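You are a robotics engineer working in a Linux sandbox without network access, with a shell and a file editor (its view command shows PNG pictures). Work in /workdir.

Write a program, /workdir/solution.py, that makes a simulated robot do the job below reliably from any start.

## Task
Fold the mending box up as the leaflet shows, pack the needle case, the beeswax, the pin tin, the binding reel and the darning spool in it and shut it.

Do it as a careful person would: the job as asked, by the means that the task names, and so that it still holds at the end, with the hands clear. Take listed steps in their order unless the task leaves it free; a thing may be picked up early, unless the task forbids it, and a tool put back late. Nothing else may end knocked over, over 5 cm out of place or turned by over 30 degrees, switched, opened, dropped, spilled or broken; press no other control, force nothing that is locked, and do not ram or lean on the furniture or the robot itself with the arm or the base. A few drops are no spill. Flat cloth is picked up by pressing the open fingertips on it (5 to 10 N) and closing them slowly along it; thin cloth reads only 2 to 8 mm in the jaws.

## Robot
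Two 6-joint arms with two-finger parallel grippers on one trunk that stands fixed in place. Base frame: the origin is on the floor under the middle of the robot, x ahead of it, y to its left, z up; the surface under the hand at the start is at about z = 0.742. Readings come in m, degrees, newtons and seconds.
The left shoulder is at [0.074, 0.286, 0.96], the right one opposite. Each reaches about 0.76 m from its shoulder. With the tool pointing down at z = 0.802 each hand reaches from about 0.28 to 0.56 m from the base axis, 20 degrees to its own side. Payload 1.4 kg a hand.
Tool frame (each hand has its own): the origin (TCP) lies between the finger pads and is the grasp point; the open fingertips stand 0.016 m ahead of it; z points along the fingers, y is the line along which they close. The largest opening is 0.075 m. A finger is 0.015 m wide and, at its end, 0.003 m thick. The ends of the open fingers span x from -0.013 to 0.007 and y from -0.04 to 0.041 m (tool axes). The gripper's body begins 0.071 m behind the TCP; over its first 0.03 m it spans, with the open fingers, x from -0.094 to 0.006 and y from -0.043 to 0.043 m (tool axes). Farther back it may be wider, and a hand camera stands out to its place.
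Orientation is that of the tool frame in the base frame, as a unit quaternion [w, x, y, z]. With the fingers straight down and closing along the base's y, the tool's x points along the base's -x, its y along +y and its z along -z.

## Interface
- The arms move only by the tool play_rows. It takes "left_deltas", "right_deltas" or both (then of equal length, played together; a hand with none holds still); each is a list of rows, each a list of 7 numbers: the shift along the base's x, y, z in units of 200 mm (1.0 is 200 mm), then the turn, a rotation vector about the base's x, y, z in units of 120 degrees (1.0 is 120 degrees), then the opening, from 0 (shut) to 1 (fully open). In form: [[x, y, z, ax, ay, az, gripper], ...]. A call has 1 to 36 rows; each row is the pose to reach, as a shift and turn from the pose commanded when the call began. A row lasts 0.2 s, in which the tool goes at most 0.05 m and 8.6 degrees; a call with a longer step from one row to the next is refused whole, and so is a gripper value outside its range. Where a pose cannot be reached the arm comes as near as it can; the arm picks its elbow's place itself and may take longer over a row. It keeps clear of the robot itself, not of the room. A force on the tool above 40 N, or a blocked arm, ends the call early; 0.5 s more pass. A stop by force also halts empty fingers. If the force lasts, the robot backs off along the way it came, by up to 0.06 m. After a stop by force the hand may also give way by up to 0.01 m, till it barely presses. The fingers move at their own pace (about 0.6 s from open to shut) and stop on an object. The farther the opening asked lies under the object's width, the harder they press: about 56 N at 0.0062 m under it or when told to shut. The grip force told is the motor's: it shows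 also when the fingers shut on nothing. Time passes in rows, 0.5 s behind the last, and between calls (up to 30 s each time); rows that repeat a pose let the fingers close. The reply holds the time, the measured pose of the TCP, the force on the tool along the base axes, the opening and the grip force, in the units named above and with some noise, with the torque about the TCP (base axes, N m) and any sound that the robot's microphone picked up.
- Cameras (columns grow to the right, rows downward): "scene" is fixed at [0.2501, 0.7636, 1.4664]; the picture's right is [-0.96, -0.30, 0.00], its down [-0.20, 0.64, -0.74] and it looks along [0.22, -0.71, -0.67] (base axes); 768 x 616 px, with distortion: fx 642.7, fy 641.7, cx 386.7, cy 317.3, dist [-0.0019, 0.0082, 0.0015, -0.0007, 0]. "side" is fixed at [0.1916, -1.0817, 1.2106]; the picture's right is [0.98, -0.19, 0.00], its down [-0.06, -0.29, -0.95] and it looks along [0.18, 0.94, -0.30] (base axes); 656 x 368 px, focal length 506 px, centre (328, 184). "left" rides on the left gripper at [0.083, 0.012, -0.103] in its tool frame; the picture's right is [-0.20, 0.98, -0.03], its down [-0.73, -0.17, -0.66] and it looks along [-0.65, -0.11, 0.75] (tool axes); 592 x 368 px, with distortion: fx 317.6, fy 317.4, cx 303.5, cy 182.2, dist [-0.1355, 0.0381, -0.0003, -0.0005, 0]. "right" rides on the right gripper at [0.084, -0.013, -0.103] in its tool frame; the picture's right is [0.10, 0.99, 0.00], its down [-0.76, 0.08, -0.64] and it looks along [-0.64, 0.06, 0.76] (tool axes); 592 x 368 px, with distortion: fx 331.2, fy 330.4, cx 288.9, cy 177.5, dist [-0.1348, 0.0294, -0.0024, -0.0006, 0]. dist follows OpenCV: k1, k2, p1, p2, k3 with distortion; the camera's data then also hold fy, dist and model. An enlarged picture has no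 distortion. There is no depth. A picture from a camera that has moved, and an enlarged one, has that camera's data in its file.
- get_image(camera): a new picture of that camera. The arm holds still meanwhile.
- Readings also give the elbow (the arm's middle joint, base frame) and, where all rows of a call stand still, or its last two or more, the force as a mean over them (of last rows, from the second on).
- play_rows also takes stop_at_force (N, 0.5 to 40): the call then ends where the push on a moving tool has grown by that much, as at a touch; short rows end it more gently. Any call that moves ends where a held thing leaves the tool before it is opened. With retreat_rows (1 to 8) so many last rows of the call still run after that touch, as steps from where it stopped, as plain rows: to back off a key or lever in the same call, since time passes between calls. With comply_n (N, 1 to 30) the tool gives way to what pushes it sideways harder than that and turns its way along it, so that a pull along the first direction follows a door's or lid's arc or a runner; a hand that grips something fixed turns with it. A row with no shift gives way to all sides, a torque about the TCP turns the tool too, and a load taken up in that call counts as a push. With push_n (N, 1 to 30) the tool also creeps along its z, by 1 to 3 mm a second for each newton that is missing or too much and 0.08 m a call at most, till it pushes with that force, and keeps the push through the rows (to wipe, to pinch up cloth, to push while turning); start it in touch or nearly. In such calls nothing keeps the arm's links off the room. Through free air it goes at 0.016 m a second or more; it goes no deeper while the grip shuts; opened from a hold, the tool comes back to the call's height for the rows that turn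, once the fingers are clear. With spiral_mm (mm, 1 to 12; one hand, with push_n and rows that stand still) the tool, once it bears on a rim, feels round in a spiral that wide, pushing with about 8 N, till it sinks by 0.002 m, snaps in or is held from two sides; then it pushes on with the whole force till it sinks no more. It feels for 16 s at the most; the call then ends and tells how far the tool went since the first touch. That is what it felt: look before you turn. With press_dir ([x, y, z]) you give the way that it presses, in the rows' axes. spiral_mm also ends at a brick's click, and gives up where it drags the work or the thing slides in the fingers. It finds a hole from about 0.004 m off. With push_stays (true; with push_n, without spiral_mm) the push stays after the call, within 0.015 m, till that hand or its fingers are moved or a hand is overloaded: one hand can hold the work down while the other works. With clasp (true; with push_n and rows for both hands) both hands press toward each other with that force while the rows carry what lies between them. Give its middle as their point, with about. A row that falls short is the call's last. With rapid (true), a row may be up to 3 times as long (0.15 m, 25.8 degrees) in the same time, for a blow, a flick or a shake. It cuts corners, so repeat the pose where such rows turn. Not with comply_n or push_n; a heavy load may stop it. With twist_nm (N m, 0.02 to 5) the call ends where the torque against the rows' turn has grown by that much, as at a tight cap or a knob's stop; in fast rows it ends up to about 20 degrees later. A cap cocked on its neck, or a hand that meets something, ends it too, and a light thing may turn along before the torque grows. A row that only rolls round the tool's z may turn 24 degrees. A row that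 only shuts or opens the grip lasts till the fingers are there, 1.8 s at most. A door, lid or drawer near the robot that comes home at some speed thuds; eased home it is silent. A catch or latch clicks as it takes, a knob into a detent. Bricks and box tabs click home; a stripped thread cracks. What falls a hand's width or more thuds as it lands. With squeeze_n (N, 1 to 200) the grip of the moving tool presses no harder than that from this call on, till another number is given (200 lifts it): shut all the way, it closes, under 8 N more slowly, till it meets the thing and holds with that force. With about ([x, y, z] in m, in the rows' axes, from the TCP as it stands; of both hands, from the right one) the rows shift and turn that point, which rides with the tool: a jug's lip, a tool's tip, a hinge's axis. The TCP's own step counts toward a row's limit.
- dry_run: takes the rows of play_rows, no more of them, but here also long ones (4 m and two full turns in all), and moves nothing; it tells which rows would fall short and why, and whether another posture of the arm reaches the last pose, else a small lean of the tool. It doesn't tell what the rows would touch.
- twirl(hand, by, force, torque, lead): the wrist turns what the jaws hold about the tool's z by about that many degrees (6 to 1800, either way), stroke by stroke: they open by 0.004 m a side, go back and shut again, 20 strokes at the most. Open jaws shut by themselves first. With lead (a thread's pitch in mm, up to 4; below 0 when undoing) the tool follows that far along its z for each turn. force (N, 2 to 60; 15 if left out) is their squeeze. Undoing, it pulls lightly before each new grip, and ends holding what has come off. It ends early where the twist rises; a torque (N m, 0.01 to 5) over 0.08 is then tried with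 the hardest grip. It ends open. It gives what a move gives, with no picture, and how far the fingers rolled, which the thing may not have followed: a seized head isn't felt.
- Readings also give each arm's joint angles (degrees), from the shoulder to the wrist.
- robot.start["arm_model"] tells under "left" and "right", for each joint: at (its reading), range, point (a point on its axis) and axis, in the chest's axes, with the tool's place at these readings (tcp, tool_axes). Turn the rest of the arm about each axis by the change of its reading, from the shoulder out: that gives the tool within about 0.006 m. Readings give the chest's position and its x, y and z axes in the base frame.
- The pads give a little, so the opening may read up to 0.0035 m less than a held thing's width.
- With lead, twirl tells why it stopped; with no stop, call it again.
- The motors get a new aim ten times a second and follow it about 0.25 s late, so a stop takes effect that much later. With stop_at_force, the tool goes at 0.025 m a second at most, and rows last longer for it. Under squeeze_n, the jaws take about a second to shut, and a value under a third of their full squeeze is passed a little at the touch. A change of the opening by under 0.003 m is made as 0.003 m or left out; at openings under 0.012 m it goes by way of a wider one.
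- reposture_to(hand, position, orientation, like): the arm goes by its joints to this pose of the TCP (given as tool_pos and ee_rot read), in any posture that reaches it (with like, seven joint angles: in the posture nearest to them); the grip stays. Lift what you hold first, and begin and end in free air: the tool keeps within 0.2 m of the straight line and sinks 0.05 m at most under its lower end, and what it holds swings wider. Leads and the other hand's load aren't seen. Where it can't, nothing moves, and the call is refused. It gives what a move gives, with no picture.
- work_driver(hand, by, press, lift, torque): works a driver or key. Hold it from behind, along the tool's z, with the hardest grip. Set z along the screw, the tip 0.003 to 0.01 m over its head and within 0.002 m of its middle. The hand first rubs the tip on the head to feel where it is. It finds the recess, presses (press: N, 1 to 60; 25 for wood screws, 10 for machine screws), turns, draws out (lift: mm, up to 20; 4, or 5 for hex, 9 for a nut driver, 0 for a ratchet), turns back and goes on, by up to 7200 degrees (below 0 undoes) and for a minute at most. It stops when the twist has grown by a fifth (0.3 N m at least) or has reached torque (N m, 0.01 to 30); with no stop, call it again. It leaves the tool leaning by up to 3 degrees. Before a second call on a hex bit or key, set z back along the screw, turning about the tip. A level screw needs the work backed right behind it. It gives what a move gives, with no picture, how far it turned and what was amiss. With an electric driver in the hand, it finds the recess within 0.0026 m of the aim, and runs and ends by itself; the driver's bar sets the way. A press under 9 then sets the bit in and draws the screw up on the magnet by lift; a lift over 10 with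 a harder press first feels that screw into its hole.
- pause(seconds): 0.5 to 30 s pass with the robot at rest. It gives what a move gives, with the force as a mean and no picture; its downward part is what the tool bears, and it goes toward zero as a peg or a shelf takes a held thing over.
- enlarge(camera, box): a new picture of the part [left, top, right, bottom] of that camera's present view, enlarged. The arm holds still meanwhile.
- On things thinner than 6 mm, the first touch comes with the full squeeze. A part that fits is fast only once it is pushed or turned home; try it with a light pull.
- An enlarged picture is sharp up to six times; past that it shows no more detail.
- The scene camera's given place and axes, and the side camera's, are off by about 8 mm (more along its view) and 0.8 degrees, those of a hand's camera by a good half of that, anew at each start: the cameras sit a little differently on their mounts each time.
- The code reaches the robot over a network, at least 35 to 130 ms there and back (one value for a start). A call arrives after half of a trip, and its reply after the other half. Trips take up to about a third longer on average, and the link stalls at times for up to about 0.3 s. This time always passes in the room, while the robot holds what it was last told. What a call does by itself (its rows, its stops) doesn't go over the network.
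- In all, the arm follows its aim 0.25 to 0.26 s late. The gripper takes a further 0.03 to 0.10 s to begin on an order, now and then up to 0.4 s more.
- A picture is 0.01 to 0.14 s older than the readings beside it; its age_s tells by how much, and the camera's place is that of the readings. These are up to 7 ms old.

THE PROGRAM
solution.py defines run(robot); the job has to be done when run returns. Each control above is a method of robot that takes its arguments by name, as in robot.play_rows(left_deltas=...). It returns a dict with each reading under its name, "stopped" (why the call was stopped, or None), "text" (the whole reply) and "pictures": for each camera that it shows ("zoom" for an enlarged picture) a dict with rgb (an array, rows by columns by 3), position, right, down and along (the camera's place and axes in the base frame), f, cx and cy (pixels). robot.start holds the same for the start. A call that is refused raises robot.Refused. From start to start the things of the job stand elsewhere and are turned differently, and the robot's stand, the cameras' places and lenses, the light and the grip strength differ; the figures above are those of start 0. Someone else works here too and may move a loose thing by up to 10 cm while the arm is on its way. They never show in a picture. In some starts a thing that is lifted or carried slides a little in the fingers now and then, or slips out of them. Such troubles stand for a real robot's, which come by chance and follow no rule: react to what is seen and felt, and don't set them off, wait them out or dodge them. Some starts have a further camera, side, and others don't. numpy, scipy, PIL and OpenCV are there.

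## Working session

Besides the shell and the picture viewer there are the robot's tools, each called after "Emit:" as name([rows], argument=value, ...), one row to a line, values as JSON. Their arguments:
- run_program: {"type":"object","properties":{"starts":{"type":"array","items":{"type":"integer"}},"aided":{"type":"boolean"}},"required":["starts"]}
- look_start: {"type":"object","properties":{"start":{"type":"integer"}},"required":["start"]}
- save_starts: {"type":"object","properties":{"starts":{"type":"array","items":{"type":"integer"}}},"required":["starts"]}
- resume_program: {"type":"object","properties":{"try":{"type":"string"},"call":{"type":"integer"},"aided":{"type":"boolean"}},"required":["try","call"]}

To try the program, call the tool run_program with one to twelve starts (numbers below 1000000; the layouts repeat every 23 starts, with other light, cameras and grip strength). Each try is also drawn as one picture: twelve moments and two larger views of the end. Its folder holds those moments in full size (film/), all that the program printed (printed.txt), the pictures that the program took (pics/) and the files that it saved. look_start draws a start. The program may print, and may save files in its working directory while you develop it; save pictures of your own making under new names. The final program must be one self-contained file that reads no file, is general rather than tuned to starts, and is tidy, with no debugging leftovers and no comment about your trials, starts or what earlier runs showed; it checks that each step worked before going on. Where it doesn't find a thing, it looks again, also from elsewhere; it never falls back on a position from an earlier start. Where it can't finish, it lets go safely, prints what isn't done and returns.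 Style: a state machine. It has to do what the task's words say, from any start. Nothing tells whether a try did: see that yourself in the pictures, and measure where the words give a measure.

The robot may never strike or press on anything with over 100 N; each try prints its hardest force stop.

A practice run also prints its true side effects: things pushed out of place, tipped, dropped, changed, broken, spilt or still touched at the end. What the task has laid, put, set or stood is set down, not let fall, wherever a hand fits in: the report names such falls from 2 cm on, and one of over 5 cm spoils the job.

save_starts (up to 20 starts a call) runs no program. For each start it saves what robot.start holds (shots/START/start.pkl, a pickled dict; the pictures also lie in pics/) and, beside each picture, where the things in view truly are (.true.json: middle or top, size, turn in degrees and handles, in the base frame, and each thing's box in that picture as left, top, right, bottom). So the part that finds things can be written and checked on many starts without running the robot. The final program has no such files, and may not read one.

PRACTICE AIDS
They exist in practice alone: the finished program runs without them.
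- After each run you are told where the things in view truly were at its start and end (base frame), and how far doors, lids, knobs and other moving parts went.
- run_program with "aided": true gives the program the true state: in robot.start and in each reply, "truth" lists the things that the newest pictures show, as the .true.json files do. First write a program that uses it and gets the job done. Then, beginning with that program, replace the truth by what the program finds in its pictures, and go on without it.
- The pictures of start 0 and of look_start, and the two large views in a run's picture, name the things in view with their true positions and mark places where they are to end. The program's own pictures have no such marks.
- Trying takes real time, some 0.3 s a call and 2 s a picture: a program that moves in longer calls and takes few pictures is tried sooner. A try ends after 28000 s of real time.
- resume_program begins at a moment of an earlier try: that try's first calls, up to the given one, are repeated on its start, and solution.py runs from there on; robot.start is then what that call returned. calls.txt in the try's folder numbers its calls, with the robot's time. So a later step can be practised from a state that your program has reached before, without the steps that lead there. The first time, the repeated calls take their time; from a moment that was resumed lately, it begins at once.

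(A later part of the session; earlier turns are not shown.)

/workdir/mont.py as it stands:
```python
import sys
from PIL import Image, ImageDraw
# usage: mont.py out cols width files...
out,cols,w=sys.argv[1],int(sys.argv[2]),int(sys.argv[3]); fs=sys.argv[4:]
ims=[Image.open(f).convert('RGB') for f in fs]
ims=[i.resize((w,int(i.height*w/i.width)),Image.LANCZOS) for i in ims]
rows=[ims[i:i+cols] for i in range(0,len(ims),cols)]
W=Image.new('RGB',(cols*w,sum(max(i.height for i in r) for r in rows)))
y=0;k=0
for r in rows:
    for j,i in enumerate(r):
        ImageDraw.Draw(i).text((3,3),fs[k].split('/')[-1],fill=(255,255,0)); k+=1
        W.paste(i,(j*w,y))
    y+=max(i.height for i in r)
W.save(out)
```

```bash
cd /workdir && cat src/bench.py src/plan.py; grep -n "def picking" -A48 src/ways.py
```

```text
# ---------------------------------------------------------------------------------------------
# The bench: what is known about the surroundings, and safe travel through them
# ---------------------------------------------------------------------------------------------

PARKING = [vec(swing, -28, 114, 70, 90, 0) * DEG for swing in (-45, -62, -25, -80, 0, 22)]


class Bench(Rig):
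    def __init__(self, robot):
        super().__init__(robot)
        self.random = np.random.default_rng(1)
        self.fixed = {name: View(pic) for name, pic in robot.start['pictures'].items() if name in ('scene', 'side')}
        self.lenses = {arm.side: robot.start['pictures'][arm.side] for arm in self.arms}
        for arm in self.arms:
            arm.parking = sorted(PARKING, key=lambda q: self.hidden_by(arm.balls(q, OPEN)))
        self.table = 0.742
        self.box, self.ground = None, Ground()
        self.rival = None  # another state that the carton may be in, while that is being found out
        self.white, self.items = {}, {}
        self.mind()

    def contains(self, point):
        return (np.abs(apply(inv(self.box.T), point)[:2]) < vec(HALF_W, HALF_D) * MM).all()

    def loose_items(self):
        return [item for item in self.items.values() if not self.contains(item.T[:3, 3])]

    def mind(self, but=None):
        """Keep clear of all items outside the carton but the named one."""
        self.things = np.vstack([vec(9, 9, 9, 0)] + [item.balls for item in self.loose_items() if item.name != but])

    def adopt(self, box):
        """Take this for the carton's state; what is in it goes along."""
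        M = box.T @ inv(self.box.T)
        self.items.update({name: item.placed(M @ item.T) for name, item in self.items.items() if self.contains(item.T[:3, 3])})
        self.box, self.rival = box, None

    def hidden_by(self, balls):
        """How much of the space in front of the robot the balls hide from the scene camera, in steps of 2 percent."""
        P = np.mgrid[0.2:0.65:0.03, -0.3:0.5:0.03, 0.75:0.86:0.1].reshape(3, -1).T
        return round(50 * behind(balls, P, self.fixed['scene'].T[:3, 3]).mean())

    def own_room(self, arm, B):
        """The least room between an arm's balls and the robot's trunk or its own shoulder. A pose that is only commanded needs it too."""
        shelf = box_distance(B[..., :3] - arm.errors[8:11], (-0.3, -0.5, 0), (0.16, 0.5, 0.865))
        trunk = np.minimum(shelf, np.hypot(B[..., 0] + 0.02, B[..., 1]) - 0.06) - B[..., 3]
        hand, shoulder = B[..., LINKS:, :], B[..., :4, :] + vec(0, 0, -0.04, 0.012) * np.eye(4)[:, :1]
        own = np.linalg.norm(hand[..., None, :3] - shoulder[..., None, :, :3], axis=-1) - hand[..., 3:] - shoulder[..., None, :, 3]
        return np.minimum(trunk[..., 3:].min(-1), own.min((-1, -2)))

    def room(self, arm, B):
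        """The same, with the things that stand about."""
        height = B[..., 2] - self.table
        about = np.minimum(np.maximum(lookup(self.ground.tall, B), height - TALL),
                           np.maximum(lookup(self.ground.board, B), height - BOARD) + 0.025) - B[..., 3]
        low = height - B[..., 3] < 0.08
        about[low] = np.minimum(about[low], ball_gap(B[low][:, None], self.things) + 0.014)
        return np.minimum(self.own_room(arm, B), about.min(-1))

    def clearances(self, arm, Q, gap):
        """For each posture, the arm's room from what stands about, from the other arm, the table and the carton."""
        other = self.other(arm)
        others = np.vstack([other.balls(q, other.gap) for q in (other.q, other.goal + other.lean(other.goal, other.push))])
        B = np.concatenate([arm.balls(Q, gap), arm.balls(Q, arm.gap)[:, LINKS:LINKS + FINGERS]], 1)
        card = np.min([np.ones(len(Q))] + [panel_gaps(box.stack, B).min((1, 2)) for box in (self.box, self.rival) if box], 0)
        return np.stack([self.room(arm, B), ball_gap(B, others), (B[..., 2] - B[..., 3]).min(-1) - self.table, card], 1)

    def travel(self, arm, q, gap=None, margin=0.025):
        """Take an arm to joint readings q, round everything in its way."""
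        gap = arm.gap if gap is None else gap
        ends = np.array([arm.goal, q])
        least = np.minimum(self.clearances(arm, ends, gap) - 2 * MM, margin)

        def passable(a, b):
            P = np.linspace(a, b, int(np.abs(b - a) @ vec(0.55, 0.55, 0.4, 0.22, 0.2, 0.13) / 0.015) + 2)
            needed = np.minimum(margin, least + 0.06 * np.abs(P[:, None] - ends).max(2, keepdims=True)).min(1)
            return all((self.clearances(arm, P[k], gap) >= needed[k]).all() for k in (slice(1, None, 8), slice(None)))

        def raised(p, height, back=0):
            return np.clip(arm.reach(shifted(backed(arm.true_chain(p)[0], back), UP * height)), arm.low, arm.high)

        def routes():
            yield [q]
            for height in (0.04, 0.09, 0.15):
                yield [raised(arm.goal, height), raised(q, height), q]
                ups = [raised(p, *self.random.uniform(-0.03, 0.12, 2)) for p in (arm.goal, q)]
                via = np.mean(ups, 0) + self.random.uniform() * (PARKING[0] - np.mean(ups, 0)) * (0, 1, 1, 0, 0, 0)
                via = np.clip(via + self.random.normal(size=6) * (5 + tries / 10) * DEG, arm.low, arm.high)
                yield [[via, q], [ups[0], via, ups[1], q], [via, ups[1], q], [ups[0], via, q]][tries % 4]

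        route = next((route for route in routes() if all(passable(a, b) for a, b in zip([arm.goal] + route, route))), None)
        if route is None:
            raise Stuck('no free way for the %s arm' % arm.side)
        self.play({arm: [(p, gap, np.zeros(3)) for p in route]}, 0.22, 40)
        if np.greater(apart(arm.T, arm.aim), (0.008, 2 * DEG)).any():
            log('   astray', arm.side, np.divide(apart(arm.T, arm.aim), (MM, DEG)), arm.bias / MM)  #D
            self.take(self.robot.pause(seconds=0.5))
            arm.restart()
            self.play({arm: [(q, gap, np.zeros(3))]})

    def park(self, *arms, clear_of=()):
        """Stand the arms aside where they hide least, clear of each other and of these sets of balls."""
        for arm in arms + arms[:-1]:
            other = self.other(arm)
            balls = np.vstack([other.balls(other.goal, other.gap), *clear_of])
            q = max(arm.parking, key=lambda q: min(ball_gap(arm.balls(q, OPEN), balls), 0.06))
            if np.abs(arm.goal - q).max() > DEG:
                self.travel(arm, q)

    def vantage(self, arm, point, distance, bearing=None):
        """A posture from which the hand's camera looks down on the point, if wished from this bearing; or None."""
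        Q = self.random.uniform(vec(-30, -20, 35, -30, 40, -112), vec(85, 80, 140, 84, 140, 112), (40000, 6)) * DEG
        C = arm.camera(Q)
        toward = point - C[:, :3, 3]
        far = np.linalg.norm(toward, axis=1)
        toward /= far[:, None]
        wish = -UP if bearing is None else -unit(UP + 0.7 * level_axes(bearing)[0])
        cost = 3 * np.abs(np.log(far / distance)) + 2 * np.linalg.norm(toward - wish, axis=1) + 0.4 * np.abs(Q - arm.goal).max(1)
        centred = np.where((toward * C[:, :3, 2]).sum(1) > 0.97)[0]
        Q = Q[centred[np.argsort(cost[centred])[:150]]]
        Q = Q[self.clearances(arm, Q, OPEN).min(1) > 0.035] if len(Q) else Q
        return Q[0] if len(Q) else None


class Repertoire:
    """All the ways of one step, as arrays, with what each leaves between the hand and the carton."""

    def __init__(self, box, step):
        made = [(option, *step.script(box, **option)) for option in step.options]
        made = [m for m in made if m[2] < 1]
        self.box, self.step, self.options, self.cost = box, step, [m[0] for m in made], np.array([m[2] for m in made])
        self.ways = [m[1] for m in made]
        self.T, self.gap, self.push = (np.array([[getattr(s, field) for s in way] for way in self.ways]) for field in ('T', 'gap', 'push'))
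        self.known = {}

    def hand_ease(self, arm, k):
        """1 or more where the hand has ample room beside the carton and over the table; 0 where it has none."""
        if (arm, k) not in self.known:
            B = arm.hand_balls(self.T[k], self.gap[k])
            gaps = panel_gaps(np.array([s.box.stack for s in self.ways[k]]), B)
            gaps[:, :FINGERS] += np.array([[name in s.touch for name in NAMES] for s in self.ways[k]])[:, None]
            gaps = np.minimum(gaps.min(2), B[..., 2] - B[..., 3] - self.box.T[2, 3] + (np.arange(B.shape[1]) < PADS) * 0.008)
            self.known[arm, k] = min(gaps[:, :PADS].min() / 0.003, gaps[:, PADS:].min() / 0.012)
        return self.known[arm, k]

    def raised(self, k):
        """Where the carton's edges swing up high in one of the ways."""
        if k not in self.known:
            P = np.array([s.box.outline()[::5] for s in self.ways[k]])
            self.known[k] = P[P[..., 2] > np.maximum(P[0, :, 2] + 0.01, self.box.T[2, 3] + 0.05)]
        return self.known[k]


PLACES = np.moveaxis(np.mgrid[0.22:0.55:0.02, 0:0.45:0.02, -217.5:76:7.5], 0, -1)
Plan = namedtuple('Plan', 'merit arm step option pin swept')


class Planner(Watcher):
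    """Chooses an arm and a way for a step, and a place where the other hand can hold the carton down meanwhile."""

    setbacks = 0

    def offers(self, stock, M, arm, least):
        """The ways that an arm can take with the carton moved by M, the likeliest first. Setbacks shuffle them, so that tries differ."""
        reached = arm.reach(M @ stock.T)
        leaned = reached + arm.lean(reached, stock.push @ M[:3, :3].T)
        eases = np.minimum(np.minimum(arm.spare(reached), arm.spare(leaned)).min(1) / (10 * DEG), 1)
        if stock.step.script is not picking:  # Without a look from the hand, a stretched arm is not exact enough.
            eases = np.minimum(eases, np.maximum(4 * arm.amends(reached)[1].min(1) - 3, 0.28))
        eases -= (eases - 0.25) * min(0.2 * self.setbacks, 0.7) * np.random.default_rng((self.setbacks, len(arm.side))).random(len(eases))
        smooth = np.abs(np.diff(reached, axis=1)).max((1, 2)) < 70 * DEG
        for k in sorted(np.where((eases > 0.25) & smooth)[0], key=lambda k: stock.cost[k] - eases[k]):
            bound, ease, Q, sent = eases[k] - stock.cost[k], eases[k], reached[k], leaned[k]
            if bound < least:
                return
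            ease = min(ease, stock.hand_ease(arm, k), 1)
            if ease > max(0.25, least + stock.cost[k]):
                B = np.array([arm.balls(q, stock.gap[k]) for q in (Q, sent)])
                links, P = B[0, :, :LINKS], apply(M, stock.raised(k))
                low = min(panel_gaps(M @ np.array([s.box.stack for s in stock.ways[k]]), links).min(),
                          (links[..., 2] - links[..., 3]).min() - self.table)
                swing = np.minimum(P[:, 0] - 0.14, lookup(self.ground.tall, P)).min(initial=1)
                ease = min(ease, min(self.room(arm, B[0]).min() - 0.01, self.own_room(arm, B[1]).min() - 0.01, low, swing) / 0.02)
                if ease > max(0.25, least + stock.cost[k]):
                    yield bound, ease, k, np.concatenate(B)

    def pins(self, arm, box, force, spots):
        """Postures in which shut fingertips can press the carton down, the room they have, and their balls."""
        rows = np.array(list(itertools.product(range(len(spots)), (0, 20, 35, 50), (-35, 0, 35), (-100, -50, 0, 50, 100))))
        P = apply(box.T, np.c_[spots, np.full(len(spots), 1.5)] * MM)[rows[:, 0]]
        yaw = np.arctan2(*(P - arm.base)[:, 1::-1].T)
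        T = arm.chain(np.c_[-arm.mirror * yaw, 0 * yaw, 0 * yaw, (rows[:, 1:] * (-1, 1, 1) + (180, 90, 0)) * DEG])[0]
        T[:, :3, 3] = P - T[:, :3, :3] @ TIP - UP * ((blade(np.eye(4), 0) - TIP) @ T[:, 2, :3].T).min(0)[:, None]
        Q, above = arm.reach(T), arm.reach(pose(p=0.04 * UP) @ T)
        sent = Q + arm.lean(Q, -force * UP)
        ease = np.min([arm.spare(q) / (10 * DEG) for q in (Q, sent, above)] + [2.4 - 1.7 * np.abs((sent - Q) / MOST_LEAN).max(1)], 0)
        T, Q, sent, ease = (a[ease > 0.25] for a in (T, Q, sent, ease))
        B = np.stack([arm.balls(Q, 0.0), arm.balls(sent, 0.0)], 1)
        if len(B):
            gaps = panel_gaps(box.stack, B[:, 0])
            gaps[:, LINKS:LINKS + PADS, 0] = 1
            room = np.minimum(self.room(arm, B[:, 0]), self.own_room(arm, B[:, 1]))
            inside = lookup(self.ground.edge, T[:, :3, 3])
            ease = np.min([ease, (np.minimum(room, inside - 0.01) - 0.01) / 0.02, gaps.min((1, 2)) / 0.016 - 0.15,
                           1.3 * -T[:, 2, 2] - 0.2], 0)
        best = np.argsort(-ease)[:(ease > 0.25).sum()]
        return T[best], ease[best], B[best]

    def plan(self, stock, M=np.eye(4), least=-1.0, enough=9.0, arms=None, avoid=None):
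        """The best plan, or None. Its merit is over `least`; the search ends at one that has `enough`."""
        best = None
        for arm in (arms or self.arms) if stock.ways else ():
            pins = None
            for bound, ease, k, B in itertools.islice(self.offers(stock, M, arm, least), 8 if stock.step.pin else None):
                if best and best.merit >= min(bound, enough):
                    break
                pin, swept = None, bulk(B[::2]).reshape(-1, 4)
                if avoid is not None:
                    ease = min(ease, (ball_gap(swept, avoid) - 0.008) / 0.025)
                if stock.step.pin:
                    pins = T, pin_ease, P = pins or self.pins(self.other(arm), stock.box.placed(M @ stock.box.T), *stock.step.pin)
                    between = ball_gap(bulk(P).reshape(len(P), -1, 4), swept) if len(T) else -np.ones(1)
                    if between.max() < -0.06:
                        break
                    likely = np.argsort(-np.minimum(pin_ease, between / 0.03))[:4]
                    both = np.minimum(pin_ease[likely], (ball_gap(P[likely], B.reshape(-1, 4)).min(1) - 0.012) / 0.025)
                    ease, pin = min(ease, both.max()), T[likely[both.argmax()]]
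                if ease > 0.25 and ease - stock.cost[k] > least:
                    least = ease - stock.cost[k]
                    best = Plan(least, arm, stock.step, stock.options[k], pin, swept)
        return best

    def duet(self, lead, seconds, *terms):
        """Plans for one arm to take the lead, and the other one the rest while it keeps clear of the first; or None."""
        firsts = filter(None, (self.plan(lead, *terms, arms=[arm]) for arm in self.arms))
        return best_team([first] + [self.plan(stock, *terms, arms=[self.other(first.arm)], avoid=first.swept) for stock in seconds]
                         for first in firsts)

    def elbow_room(self, places):
        """For each place, how far the carton would be from what stands about, and its tray from the table's edge."""
        def spread(local):
            x, y = level_axes(places[..., 2] * DEG)
            return places[..., None, :] * (1, 1, 0) + local[:, :1] * x[..., None, :] + local[:, 1:2] * y[..., None, :]

        local = apply(inv(self.box.T), self.box.outline()[::5])
        P, loose = spread(local), [np.linalg.norm(CELLS - item.T[:2, 3], axis=2) - 0.03 for item in self.loose_items()]
        tiers = np.minimum.accumulate([self.ground.tall - 0.01, np.min([self.ground.tall] + loose, 0), self.ground.board])
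        about = np.select([local[:, 2] > 0.055, local[:, 2] > 0.02], [lookup(tier, P) for tier in tiers[:2]], lookup(tiers[2], P))
        room = np.minimum(about, P[..., 0] - np.where(local[:, 2] > 0.03, 0.14, 0.08)).min(-1)
        return np.minimum(room, lookup(self.ground.edge, spread(np.array(mirrored((0.07, -0.1), (0.07, 0.1))))).min(-1) + 0.02)

    def better_place(self, team_at, turning):
        """A route for the carton to a place where the work is easy; after setbacks tighter places count too.

        `team_at(M, least, enough)` gives the plans for the carton moved by M.
        """
        here = vec(*self.box.T[:2, 3], wrap(heading(self.box.T) + 1.2) / DEG - 1.2 / DEG)
        node = start = np.unravel_index(np.linalg.norm((PLACES - here) / (0.02, 0.02, 7.5), axis=3).argmin(), PLACES.shape[:3])
        places = PLACES + (here - PLACES[start]) * (0, 0, 1)
        room = np.where(turning | (np.arange(places.shape[2]) == start[2]), self.elbow_room(places), -1)
        toll = np.maximum(0.025 - room, 0) ** 2 * 8000
        effort, hop = np.full(room.shape, 1e6), np.linalg.norm(np.mgrid[-1:2, -1:2, -1:2], axis=0)
        effort[start] = 0
        for _ in range(70):
            effort = np.minimum(effort, ndimage.grey_erosion(effort, structure=-hop, mode='nearest') + toll)
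        stride, needed = 1 + (turning and not self.setbacks), max(0.018 - 0.007 * self.setbacks, 0)
        best, likely = -0.8, np.argwhere((room > needed) & (np.indices(room.shape)[:2] % stride == 0).all(0))
        price = 0.015 * np.where(effort < 1.5, 10, effort)  # Right beside a poor place there is little leeway.
        for k in sorted(map(tuple, likely), key=lambda k: price[k]):
            least, merit = max(best + price[k] + 0.05, -0.1), 0.7
            for turn in (0, -4, 4):
                team = least < merit and team_at(self.place(places[k] + (0, 0, turn)) @ inv(self.box.T), least, merit)
                merit = min(merit, worth(team))
            if merit > least:
                best, node = merit - price[k], k
        log('place', places[node], best, effort[node], room[node])  #D
        route = [places[node]] if best > -0.8 and node == start and math.dist(places[node], here) > 4 * MM else []
        while node != start:
            route.append(places[node])
            around = [tuple(np.clip(np.add(node, d), 0, np.subtract(room.shape, 1))) for d in itertools.product((-1, 0, 1), repeat=3)]
            node = min((k for k in around if k != node), key=lambda k: effort[k] + math.dist(k, node))
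        route = np.array([here] + route[::-1])
        route[1:-1] = (route[:-2] + route[1:-1] + route[2:]) / 3
        return [self.place(p) for p in route[:0:-2][::-1]]

    def place(self, where):
        return pose(rot(UP * where[2] * DEG), (*where[:2], self.table + THICK / 2))


def worth(team):
    return min(plan.merit for plan in team) if team and all(team) else -9


def best_team(teams):
    return max((team for team in teams if worth(team) > -9), key=worth, default=None)


def bulk(B):
    """The few balls that make up most of an arm."""
    return B[..., np.r_[5:LINKS, LINKS + PADS:B.shape[-2]:4, LINKS, -7, -6], :]
356:def picking(box, item, yaw, tilt, play, others):
357-    way = round_item(box, item, yaw, tilt, item.size[int(yaw % 180 == 0)] + play * MM)
358-    cost = (18 - play) / 30 + abs(tilt) / 300 + 0.15 * (yaw % 180 != 0 and not item.round)
359-    return way + [way[0]._replace(phase='lift', gap=0.0)], cost + crowding(finger_balls(way[-1]), others) / 2
360-
361-
362-def stowed(box, item):
363-    """Whether an item stands on the carton's floor, out of the way of the wings and the flap."""
364-    return (np.abs(apply(inv(box.T), item.balls[:, :3])[:, :2] - (0, 4 * MM)) < (0.08, 0.064)).all()
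365-
366-
367-def stowing(box, item, yaw, tilt, slot, turn, others):
368-    item = item.placed(box.T @ pose(rot(UP * turn * DEG), vec(*slot, 1.5) * MM))
369-    way = round_item(box, item, yaw, tilt, item.size[int(yaw % 180 == 0)] + 8 * MM)
370-    cost = abs(tilt) / 300 + 0.1 * (turn % 180 != 0 and not item.round)
371-    return way + [way[0]._replace(phase='leave')], cost + crowding(np.vstack([item.balls, finger_balls(way[-1])]), others)
372-
373-
374-def resting(angle):
375-    """The angle that a crease springs back to after it was bent this far."""
376-    return np.interp(angle, (15, 47, 87, 108, 137, 170), (0, 19, 43, 55, 76, 111))
```

```bash
cd /workdir && cat src/debug.py src/e3.py src/e2.py src/r.py; cat dry.py mock.py dryall.sh; diff -r src src_090 && echo srcsame
```

```text
import pickle, time as _time
np.set_printoptions(linewidth=200, suppress=True, precision=2)
class Spy:
    """dev wrapper: counts calls, keeps truth"""
    def __init__(s, robot):
        s.r = robot; s.start = robot.start; s.Refused = robot.Refused; s.n = 0; s.truth = {}; s.last = None; s.clock = 0
    def __getattr__(s, name):
        def f(**kw):
            s.n += 1
            r = getattr(s.r, name)(**kw); s.last = r; s.clock = r.get('clock', s.clock)
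            if name in ('play_rows', 'pause'): s.truth = {}
            elif 'truth' in r: s.truth.update({t['name'].replace('mending box ', ''): t for t in r['truth']})
            odd = [l for l in r['text'].splitlines() if not l.startswith(('left_', 'right_', 'clock', 'chest', 'taken', 'stops so far')) and 'joints allow' not in l and 'times; it' not in l]
            if odd: log('  REPLY', odd)
            return r
        return f
SPY = None
def log(*a):
    with open('log.txt', 'a') as f: print('[%d %.0fs]' % (SPY.n, SPY.clock) if SPY else '', *[round(float(x), 2) if isinstance(x, (float, np.floating)) else x for x in a], file=f)
def spy(robot):
    global SPY
    SPY = Spy(robot); return SPY
TRUE = {'left side': 'sideL', 'right side': 'sideR', 'left front ear': 'earL', 'right front ear': 'earR', 'left back ear': 'rearL', 'right back ear': 'rearR', 'front wall': 'front', 'wall top': 'top', 'inner wall': 'inner', 'back wall': 'back', 'lid': 'lid', 'left lid wing': 'wingL', 'right lid wing': 'wingR', 'lid flap': 'flap'}
def true_angles(): return {TRUE[k]: t['now'] for k, t in SPY.truth.items() if k in TRUE}
def tell(*a):
    b = SPY.truth.get('mending box', {})
    log(*a, '| TRUE', b.get('centre'), b.get('yaw'), b.get('tilt'), ' '.join('%s=%g' % kv for kv in sorted(true_angles().items()) if kv[1]))
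def plain(o):
    if isinstance(o, dict): return {k: plain(v) for k, v in o.items()}
    if isinstance(o, (list, tuple)): return (list if isinstance(o, list) else tuple)(plain(v) for v in o)
    if isinstance(o, Arm): return {'__arm': o.side}
    if type(o).__name__ in ('Carton', 'View', 'Shot', 'Item', 'Ground'): return {'__c': type(o).__name__, 'd': plain({k: v for k, v in o.__dict__.items() if k not in ('colour', 'pale', 'dark', 'grain')})}
    return o
def unplain(o, arms):
    if isinstance(o, dict):
        if '__arm' in o: return arms[o['__arm']]
        if '__c' in o:
            c = globals()[o['__c']]; x = c.__new__(c); x.__dict__.update(unplain(o['d'], arms))
            return Item(x.name, x.T, x.scale, getattr(x, 'tipped', 0)) if c is Item else x
        return {k: unplain(v, arms) for k, v in o.items()}
    if isinstance(o, (list, tuple)): return type(o)(unplain(v, arms) for v in o)
    return o
def save(b, name):
    d = plain({k: v for k, v in b.__dict__.items() if k != 'robot'})
    pickle.dump((d, {a.side: a.__dict__ for a in b.arms}, SPY.n), open('ck_%s.pkl' % name, 'wb')); log('SAVED', name)
def load(path, cls, robot=None):
    d, ad, n = pickle.load(open(path, 'rb')); arms = {}
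    for k, v in ad.items(): arms[k] = Arm.__new__(Arm); arms[k].__dict__.update({'push': np.zeros(3), **v})
    b = cls.__new__(cls); b.__dict__.update(unplain(d, arms))
    b.tries = Counter(b.tries); b.slack = False; b.rival = None
    if robot: b.robot = spy(robot); SPY.n = n
    return b
def local(b, P): return apply(inv(b.box.T), P) / MM

MEND = False
def true_pose(t): return pose(rot(UP * t['yaw'] * DEG), t['centre'])
def true_box(b):
    if 'mending box' not in SPY.truth or not hasattr(b, 'off'): return None
    T = b.off @ true_pose(SPY.truth['mending box']); T[2, 3] = b.box.T[2, 3]
    return Carton(T, {**b.box.angles, **true_angles()})
def jpeg(shots):
    out = plain(shots)
    for s in out: s['d']['rgb'] = cv2.imencode('.webp', s['d']['rgb'], [cv2.IMWRITE_WEBP_QUALITY, 101])[1]
    return out
def check_box(b, r, shots, guess, worked, unsure):
    t = true_box(b); e = ''
    if t: e = 'ERR %.1fmm %.1f ' % tuple(np.divide(apart(t.T, r.box.T), (MM, DEG))) + ' '.join('%s%+.0f' % (k, r.box[k] - v) for k, v in true_angles().items() if abs(r.box[k] - v) > 4) + ' tilt' * (SPY.truth['mending box'].get('tilt', 0) > 1)
    log('  ' + (worked if isinstance(worked, str) else 'survey (%.3f %.3f %.0f) ' % (*r.box.T[:2, 3], heading(r.box.T) / DEG) + ' '.join('%s=%.0f' % (k, r.box[k]) for k in worked)), '%d %.2f' % share(r.found), *unsure, e)
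    pickle.dump(dict(plain(dict(true=t, known=list(true_angles()), guess=guess, worked=worked, got=r.box)), shots=jpeg(shots)), open('look_%04d.pkl' % SPY.n, 'wb'))
def mend_box(b):
    t = true_box(b)
    if t and MEND and (apart(t.T, b.box.T)[0] > .006 or any(abs(b.box[k] - v) > 9 for k, v in true_angles().items() if k not in ('top', 'inner'))): log('MENDED'); b.box = t
def check_item(b, name, item, shots):
    t = SPY.truth.get(name)
    if hasattr(b, 'off'):
        e = (item.T[:3, 3] + UP * item.size[2] / 2 - apply(b.off, t['centre'])) / MM if t and item else np.zeros(3)
        if not item or np.abs(e).max() > 5 or item.tipped:
            log('  item', name, item and item.note, e); pickle.dump(dict(plain(dict(true=t, box=b.box, table=b.table)), shots=jpeg(shots)), open('item_%04d.pkl' % SPY.n, 'wb'))
    return item
def show_ground(b, shots):
    s = b.fixed_shot(min(b.fixed)); g = b.ground
    if 'mending box' in SPY.truth: b.off = b.box.T @ inv(true_pose(SPY.truth['mending box']))
    im = sample(s.rgb, s.project(np.dstack([CELLS, 0 * CELLS[..., 0] + b.table]))) // 2
    im[g.edge < 0, 2] += 100; im[g.board < 0, 1] += 100; im[g.tall < 0, 0] += 120; cv2.imwrite('ground.png', im[::-1, ::-1, ::-1])
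    pickle.dump(dict(plain(dict(box=b.box, items=b.items, truth=SPY.truth)), shots=jpeg(shots + [s])), open('ground.pkl', 'wb')); log('items', len(b.items))
def trace(b, arm, s):
    if not hasattr(b, 'off'): return
    b.robot.get_image(camera=min(b.fixed))
    log('    .', s.phase, 'err', (arm.tip - apply(arm.aim, TIP)) @ b.box.T[:3, :3] / MM, 'F %.1f w %.1f' % (np.linalg.norm(arm.push), arm.width / MM), *[('pin', np.round((o.tip - apply(o.aim, TIP)) @ b.box.T[:3, :3] / MM).tolist()) for o in [b.other(arm)] if s.phase == 'lock'],
        ' '.join('%s=%.0f/%.0f' % (k, v, s.box[k]) for k, v in sorted(true_angles().items()) if abs(v - b.box[k]) > 4 or abs(v - s.box[k]) > 4))
def final(b):
    b.robot.get_image(camera='scene'); tell('END')

def ready(robot):
    b = take_over('/workdir/runs/081_start328/ck_raise_side.pkl', robot)
    b.box = Carton(b.box.T, {**dict(sideL=88.5, sideR=89.5, earL=89.5, earR=89.5, rearL=90, rearR=90, front=89, top=83, inner=96, back=33.5, lid=0, wingL=86, wingR=87, flap=52), **true_angles()})
    b.packed = set(KINDS); b.clicks = 2
    for name, slot in zip(KINDS, SLOTS): b.items[name] = b.items[name].placed(b.box.T @ pose(p=vec(*slot, 1.5) * MM))
    b.mind(); b.survey()
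    return b
def crease_flap(b, angle, dwell):
    b.bend([Step(edge_fold, choices(panel=['flap'], along=(-40, 40), skew=range(-60, 61, 15), flip=FLIPS, twist=(0, 18, 35), sink=(0, 20), angle=[angle]), ['flap', 'back'], dwell)])
def look(b, what):
    for c in b.fixed: b.robot.get_image(camera=c)
    log(what, {k: v for k, v in true_angles().items() if k in ('back', 'lid', 'flap', 'wingL', 'wingR')})
def run(robot):
    b = ready(robot)
    try: b.shut()
    except Stuck as e: log('STUCK', e); b.upset = True; b.setbacks = 1
    look(b, 'first'); save(b, 'first')
    b.run()
    b.robot.pause(seconds=20); look(b, 'later')

SKIP = [2]
_lock = Hands.lock
def lock(b, arm, stations):
    if SKIP[0]:
        SKIP[0] -= 1; log('LOCK SKIPPED'); return
    return _lock(b, arm, stations)
Hands.lock = lock
_states = Job.states
Job.states = lambda self: [s._replace(tries=min(s.tries, 4)) for s in _states(self)[:8] if 'square' not in s.task]
def run(robot):
    load('/workdir/runs/071_start305/ck_lock_front.pkl', Job, robot).run()

def run(robot):
    load(CK, Job, robot).run()
from dev import *
import dev,tempfile
exec(open('/workdir/mock.py').read(),dev.__dict__)
class Dry(Job):
    def prepare(s):
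        import json
        sh=Shot(s.robot.start['pictures']['scene'],balls=s.all_balls()); tr=json.load(open('/workdir/shots/%d/pics/000_scene.true.json'%s.n)); 
        T={}
        for f in glob.glob('/workdir/shots/%d/pics/*.true.json'%s.n):
            j=json.load(open(f)); T.update({t['name']:t for t in (j if isinstance(j,list) else next(v for v in j.values() if isinstance(v,list)))})
        s.box=Carton(true_pose(T['mending box'])); s.table=s.box.T[2,3]-THICK/2
        sh.slack=np.repeat((.8*DEG,.02),3); sh.T=sh.swing_onto(s.box,3); sh.T=fit(s.box,[sh]).poses[0]; sh.white=sh.card_colour(s.box)
        s.ground=Ground(s.box,[sh]); s.items={k:Item(k,pose(true_pose(T[k])[:3,:3],(*T[k]['centre'][:2],s.table+BOARD))) for k in KINDS}
        s.ground.mark_board(s.items.values()); s.mind(); s.park(*s.arms); s.ready=True
    def glance(s,*a): pass
    def perform(s,plan): s.last=plan; super().perform(plan)
    def survey(s,*w):
        s.park(*s.arms); p=getattr(s,'last',None); s.last=None
        if not p or not w: return
        f=p.step.script
        if f is ear_fold: s.box=s.box.bent(**{w[0]:89})
        if f is side_fold: s.box=s.box.bent(**{w[0]:43 if p.option['angle']<100 else 86})
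        if f is rocking: s.box=s.box.bent(**{w[0]:27 if w[0]=='front' else 37 if p.option['angle']>85 else 31})
        if f is edge_fold: s.box=s.box.bent(**{w[0]:60 if w[0]=='flap' else 50 if p.option['angle']<120 else 88})
        if f is carrying and w: s.box=s.box.bent(**{w[0]:87})
        if f is seating: s.clicks=2
        if f is rolling: s.clicks=2*(s.n%2); s.box=s.box.bent(top=81,inner=98)
    def seek_items(s,n): s.park(*s.arms); return []
    def spot_items(s,n,sh,t=()): return []
    def views_of(s,*a): return []
_save=dev.save
def sv(b,n):
    l=b.__dict__.pop('last',None); _save(b,n); b.last=None
dev.save=sv; dev.check_box=lambda *a:None
dev.find_carton=lambda b,*a:Fit(b,[],[dict(good=np.zeros(1),index=np.zeros(1))],{})
for n in map(int,sys.argv[1:] if __name__=="__main__" else []):
    os.makedirs('/tmp/dry/%d'%n,exist_ok=True); os.chdir('/tmp/dry/%d'%n); os.system('rm -f log.txt')
    m=dev.Mock(pickle.load(open('/workdir/shots/%d/start.pkl'%n,'rb'))); m.Refused=KeyboardInterrupt
    b=Dry(spy(m)); b.n=n; m.adopt(b); t=time.time(); b.run()
    L=open('log.txt').read(); print('#',n,'cpu %.0f sim %.0f'%(time.time()-t,m.state['clock']),'moves',L.count('] place'),'min merit',sorted(float(l.split()[-1]) for l in L.splitlines() if '==' in l)[:3],flush=True)
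# kinematic mock robot; exec'd after dev
class Mock:
    Refused = Exception
    def __init__(s, start):
        s.start = start; s.state = {k: v for k, v in start.items() if k != 'pictures'}; s.state.update(stopped=None, text=''); s.rows = 0; s.bench = None
        s.cmd = {}
        for side in ('left', 'right'):
            w, x, y, z = start[side + '_ee_rot']; s.cmd[side] = pose(Rot.from_quat([x, y, z, w]).as_matrix(), start[side + '_tool_pos'])
    def adopt(s, b):
        s.bench = b
        for a in b.arms: s.cmd[a.side] = a.command.copy(); s.show(a.side, a.reading)
    def show(s, side, T):
        x, y, z, w = Rot.from_matrix(T[:3, :3]).as_quat(); s.state[side + '_ee_rot'] = [w, x, y, z]; s.state[side + '_tool_pos'] = T[:3, 3].tolist()
    def play_rows(s, **kw):
        s.sq = kw.get('squeeze_n', s.__dict__.get('sq'))
        for side in ('left', 'right'):
            rows = kw.get(side + '_deltas')
            if rows:
                assert 1 <= len(rows) <= 36 and np.isfinite(rows).all()
                r = np.array(rows[-1]); T = s.cmd[side]
                s.cmd[side] = T = pose(rot(r[3:6] * 120 * DEG) @ T[:3, :3], T[:3, 3] + r[:3] * 0.2)
                if s.bench: a = getattr(s.bench, side); T = a.chain(a.goal)[0]
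                s.show(side, T); s.state[side + '_grip_width'] = max(r[6] * OPEN, {14: 0.03, 6: 0.037}.get(s.__dict__.get('sq'), 0.0085)); n = len(rows)
        s.state['clock'] += 0.2 * n + 0.6
        return dict(s.state)
    def pause(s, seconds): s.state['clock'] += seconds; return dict(s.state)
    def get_image(s, camera): return dict(s.state, pictures=s.start['pictures'])
    def enlarge(s, camera, box): return dict(s.state, pictures={'zoom': s.start['pictures'][camera]})
#!/bin/bash
cd /workdir; rm -f /tmp/dry_*.txt; echo ${@:-$(seq 0 22)} | tr ' ' '\n' | xargs -P2 -I{} sh -c 'python3 dry.py {} > /tmp/dry_{}.txt 2>&1'
cat /tmp/dry_*.txt | grep -v "^The box\|^Not done" | cut -c1-150
srcsame
```

```bash
cd /workdir && cat dev.py; ls /tmp/dry/*/ck_pack_items.pkl | wc -l; ls runs/*/ck_pack_items.pkl | wc -l; cat /tmp/dry_*.txt | grep '^#' | head -30; nproc; sed -n 325,356p src/ways.py; cat runs/092_start358/pics/724_left.json; cat src/watch.py | sed -n 150,243p
```

```text
import pickle,sys,glob,time,os
MODS='base carton vision track things arm bench watch ways plan hands job debug'.split()
for m in MODS: exec(compile(open(f'/workdir/src/{m}.py').read(),f'/workdir/src/{m}.py','exec'))
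np.set_printoptions(linewidth=200,suppress=True,precision=3)
24
66
# 0 cpu 79 sim 1002 moves 9 min merit [0.32, 0.51, 0.51]
# 1 cpu 116 sim 1044 moves 14 min merit [0.01, 0.3, 0.39]
# 10 cpu 110 sim 1017 moves 13 min merit [0.34, 0.53, 0.54]
# 11 cpu 107 sim 1058 moves 12 min merit [0.33, 0.44, 0.58]
# 12 cpu 106 sim 1048 moves 11 min merit [0.44, 0.61, 0.65]
# 13 cpu 98 sim 973 moves 10 min merit [0.45, 0.51, 0.52]
# 14 cpu 101 sim 969 moves 9 min merit [0.01, 0.47, 0.47]
# 15 cpu 108 sim 1005 moves 12 min merit [0.33, 0.38, 0.49]
# 16 cpu 125 sim 983 moves 11 min merit [0.34, 0.48, 0.58]
# 17 cpu 76 sim 951 moves 8 min merit [0.6, 0.61, 0.61]
# 18 cpu 77 sim 956 moves 8 min merit [0.44, 0.61, 0.61]
# 19 cpu 115 sim 1017 moves 10 min merit [0.34, 0.34, 0.45]
# 2 cpu 90 sim 999 moves 11 min merit [0.31, 0.33, 0.33]
# 20 cpu 78 sim 973 moves 10 min merit [0.31, 0.47, 0.61]
# 21 cpu 151 sim 1045 moves 16 min merit [0.22, 0.29, 0.3]
# 22 cpu 117 sim 1056 moves 12 min merit [0.41, 0.6, 0.61]
# 3 cpu 106 sim 966 moves 12 min merit [0.41, 0.48, 0.51]
# 4 cpu 147 sim 1084 moves 14 min merit [0.3, 0.54, 0.61]
# 5 cpu 89 sim 994 moves 11 min merit [0.55, 0.61, 0.65]
# 6 cpu 70 sim 961 moves 7 min merit [0.33, 0.52, 0.53]
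# 7 cpu 121 sim 988 moves 12 min merit [0.35, 0.51, 0.57]
# 8 cpu 89 sim 974 moves 9 min merit [0.33, 0.34, 0.58]
# 9 cpu 97 sim 1002 moves 12 min merit [0.31, 0.6, 0.61]
2

    first = bending('hold', 62, box['flap'], 4)
    above = first._replace(box=first.box.bent(lid=58), push=np.zeros(3))
    way = [above._replace(phase='over', T=shifted(first.T, 0.055 * UP)),
           above._replace(phase='near', T=shifted(first.T, 0.028 * UP)), first]
    way += [bending('tuck', *stage) for stage in ((63, 70), (65, 91), (68, 106), (72, 116), (78.5, 110)) if stage[1] > box['flap']]
    way += [at('free', lid, 97, 100, lower, (0, 2)) for lid, *lower in ((80, 145, 17), (82, 152, 8), (82, 152, -4))]
    way += [at('shut', 90, 90, 100, (151, -4), (0, 4)), at('press', 90, 90, 100, (151, -4), (0, 12))]
    eased = way[-1]._replace(phase='ease', push=np.zeros(3))
    return way + [eased, eased._replace(phase='leave', T=shifted(eased.T, 0.05 * UP))], abs(x) / 150 + (skew / 60) ** 2


def round_item(box, item, yaw, tilt, gap):
    """Stations that come down to an item from above the walls."""
    R = item.T[:3, :3] @ aimed(-UP, level_axes(yaw * DEG)[0]) @ rot(vec(0, tilt * DEG, 0))
    T = tip_at(R, item.T[:3, 3] + UP * item.size[2] / 2 + 2 * MM * R[:, 0])
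    T = backed(T, (blade(T, 0)[:, 2].min() - item.T[2, 3] - 4.5 * MM) / R[2, 2])
    return [Station('over', shifted(T, UP * (box.T[2, 3] + 0.064 - item.T[2, 3])), gap, box),
            Station('near', shifted(T, UP * item.size[2]), gap, box), Station('meet', T, gap, box, ['floor'])]


def crowding(balls, others):
    """A cost that grows from 0 to 1 as the room between the balls and the other items shrinks from 10 mm to 1 mm."""
    return max([(0.01 - ball_gap(balls, other.balls)) / 0.009 for other in others] + [0])


def finger_balls(station):
    P = blade(station.T, station.gap)[::5]
    return np.c_[P, 0 * P[:, 0]]


def picking(box, item, yaw, tilt, play, others):
                          key=lambda arm: np.linalg.norm(arm.base - point - (0 if bearing is None else 0.2 * level_axes(bearing)[0]))):
            self.park(self.other(arm))
            q = self.vantage(arm, point, distance, bearing)
            if q is not None:
                self.travel(arm, q, OPEN)
                return [self.hand_shot(arm)]
        return []

    def views_of(self, points, margin):
        around = points[:, None] + margin * np.vstack([np.eye(3), -np.eye(3)[:2]])
        return [self.fixed_shot(camera, around.reshape(-1, 3)) for camera in self.fixed]

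    def map_ground(self, shots):
        self.ground = Ground(self.box, shots)
        self.spot_items(KINDS, shots)
        self.ground.mark_board(self.items.values())

    def level(self, point):
        """The height of whatever an item at this point would stand on; None where there can be none."""
        if self.contains(point):
            return self.table + THICK
        if lookup(self.ground.hull, point) > 0 and min(np.linalg.norm((point - arm.base)[:2]) for arm in self.arms) < 0.75:
            return self.table + BOARD * (lookup(self.ground.taken, point) < 0.008)

    def spot_items(self, names, shots, tips=()):
        """Look for these items in the shots, lying as before or tipped by `tips`; returns the names of those that are not there."""
        missing = []
        for name in names:
            known = [self.items[name]] if name in self.items else self.items.values()
            near = np.mean([item.T[:3, 3] for item in known], 0) if known else None
            item = find_item(name, shots, self.table, self.level, near, [self.items[name].tipped if name in self.items else 0, *tips])
            item = check_item(self, name, item, shots)  #D
            if item:
                self.items[name] = item
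            else:
                missing.append(name)
        self.mind()
        return missing

    def seek_items(self, names):
        """Look for these items, on any face, from one place after another; returns the names of those that stay unseen."""
        self.park(*self.arms)
        last = np.array([item.T[:3, 3] for name, item in self.items.items() if name in names or len(self.items) < len(KINDS)]
                        or [vec(0.45, 0, self.table)])
        names = self.spot_items(names, self.views_of(last, 0.11), TIPS)
        for point, distance, bearing in ((None, 0.22, None), (None, 0.3, math.pi), (self.box.at(0, 0), 0.28, None),
                                         (vec(0.4, 0, self.table), 0.4, None)):
            for name in list(names)[:None if point is None else 1]:
                if name in names:
                    there = self.items[name].T[:3, 3] if name in self.items else last.mean(0)
                    names = self.spot_items(names, self.view_from(there if point is None else point, distance, bearing), TIPS)
        for x, y in itertools.product((0.3, 0.5), (0.1, -0.15, 0.35)):
            if names:
                self.park(*self.arms)
                names = self.spot_items(names, self.views_of(vec(x, y, self.table)[None], 0.15), TIPS)
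        return names

    def survey(self, *worked):
        """Find the carton with the arms out of the way, looking from more sides while it or a crease just worked is in doubt."""
        self.park(*self.arms)
        guess, extra = self.box, []
        shots = self.views_of(guess.outline(), 0.04)
        for bearing, reach, turn in ((None, 0.14, 40), (-2.0, 0.14, 40), (2.0, 0.2, 180), (math.pi, 0, 0), (None, 0, 0)):
            result = find_carton(guess, shots + extra, 0.032, 12, worked)
            if share(result.found)[1] < 0.7 and reach:
                wide = self.views_of(guess.outline(), reach) + extra
                moved = search_place(guess, wide, reach, turn)
                if (np.dot(apart(moved.T, result.box.T), (1, 0.1)) > 0.01
                        and credit(moved, wide).sum() > credit(guess.placed(result.box.T), wide).sum()):
                    guess, shots = moved, self.views_of(moved.outline(), 0.04)
                    result = find_carton(guess, shots + extra, 0.012, 4, worked)
            count, part = share(result.found)
            unsure = [name for name in result.box.loose if in_doubt(result, shots + extra, name, name in worked)]
            check_box(self, result, shots + extra, guess, worked, unsure)  #D
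            if count > 120 and part > 0.7 and result.doubt['floor'] < 1.5 and not unsure or len(extra) == 4:
                break
            self.rival = result.box
            extra += self.view_from(result.box.outline()[EDGE_OF == NAMES.index(unsure[0])].mean(0) if unsure
                                    else result.box.at(0, 40), 0.28, bearing)
        if count < 80 or part < 0.5:
            raise Stuck('the box is not to be made out')
        self.adopt(result.box)
        mend_box(self)  #D

    def glance(self, *arms):
        """Make sure, with the hands at the work, that the carton has stayed where it was."""
        shots = self.views_of(self.box.outline(), 0.02) + [self.hand_shot(arm) for arm in arms]
        result = fit(self.box, shots, (0, 0, 0.02, 0.003, 0.003, 0), dict.fromkeys(NAMES[1:], 0.5), (6, 4, 3, 2))
        count, part = share(result.found)
        check_box(self, result, shots, self.box, 'glance', [])  #D
        if count > 50 and part > 0.55:
            self.adopt(result.box)
        elif sum(len(f['good']) for f in result.found) > 100 and part < 0.45:
            raise Stuck('the box has been moved')cat: runs/092_start358/pics/724_left.json: No such file or directory
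```

```bash
cd /workdir && python3 mont.py /tmp/m.png 3 590 runs/092_start358/pics/724_left.png runs/092_start359/film/11_*.png runs/092_start360/film/11_*.png
```

```text
Traceback (most recent call last):
  File "/workdir/mont.py", line 5, in <module>
    ims=[Image.open(f).convert('RGB') for f in fs]
         ~~~~~~~~~~^^^
FileNotFoundError: [Errno 2] No such file or directory: 'runs/092_start358/pics/724_left.png'
```

View /tmp/m.png

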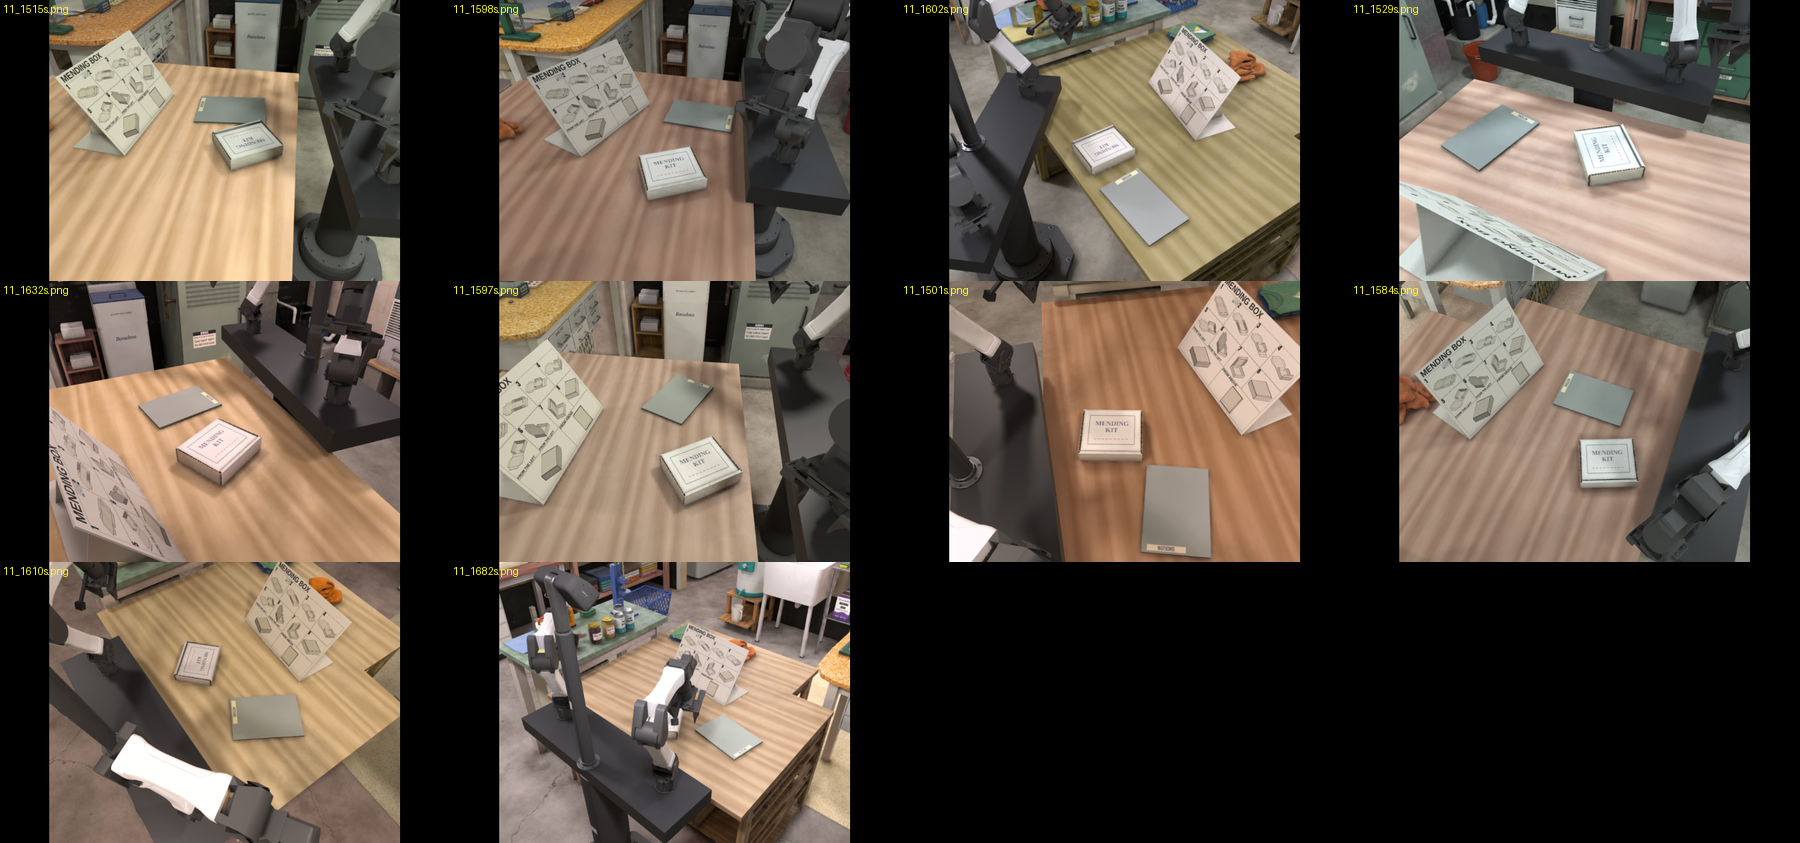

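```bash
cd /workdir && ls runs/092_start358/pics | tail -14; f=$(ls runs/092_start358/pics/7*_left.png | tail -1); cat ${f%.png}.json; python3 mont.py /tmp/m3.png 3 590 $f runs/092_start359/film/11_*.png runs/092_start360/film/11_*.png
```

```text
773_zoom.json
773_zoom.png
777_left.json
777_left.png
779_zoom.json
779_zoom.png
780_zoom.json
780_zoom.png
781_zoom.json
781_zoom.png
782_zoom.json
782_zoom.png
784_left.json
784_left.png
{"position": [0.381, -0.0916, 0.8521], "right": [0.7223, 0.6908, 0.034], "down": [0.1453, -0.1996, 0.969], "along": [0.6762, -0.695, -0.2445], "f": 334.5, "cx": 298.5, "cy": 177.4, "fy": 334.6, "dist": [-0.1406, 0.0294, -0.0004, 0.0018, 0], "model": "radial", "age_s": 0.082}
```

View /tmp/m3.png

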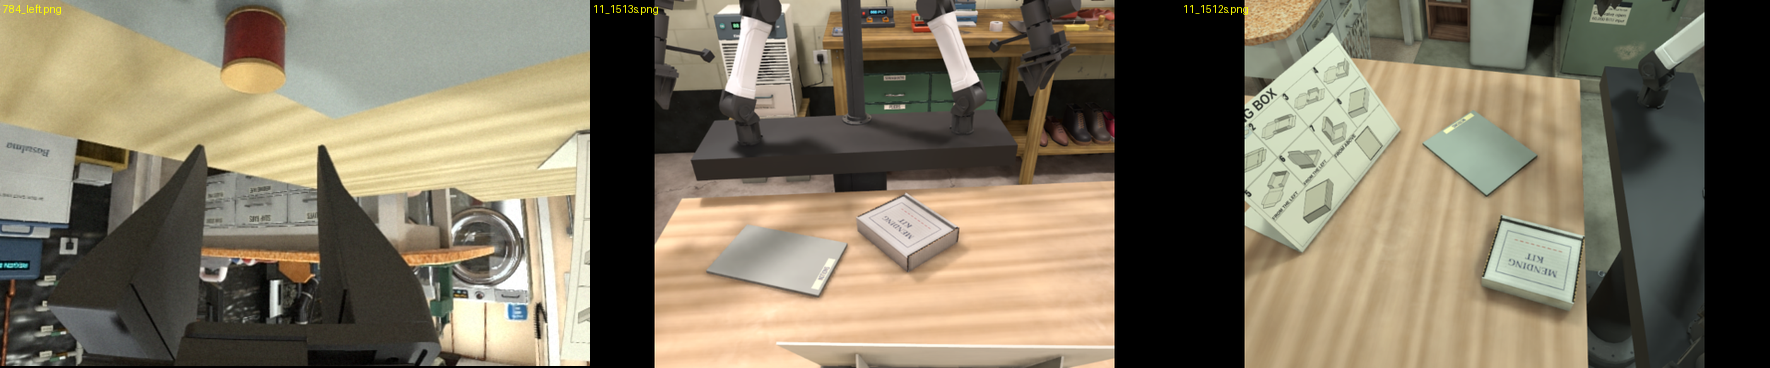

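Emit:
save_starts(starts=[358])

```text
shots/358: start.pkl, pics/000_scene.true.json, pics/000_right.true.json, pics/000_left.true.json, pics/000_side.true.json
```

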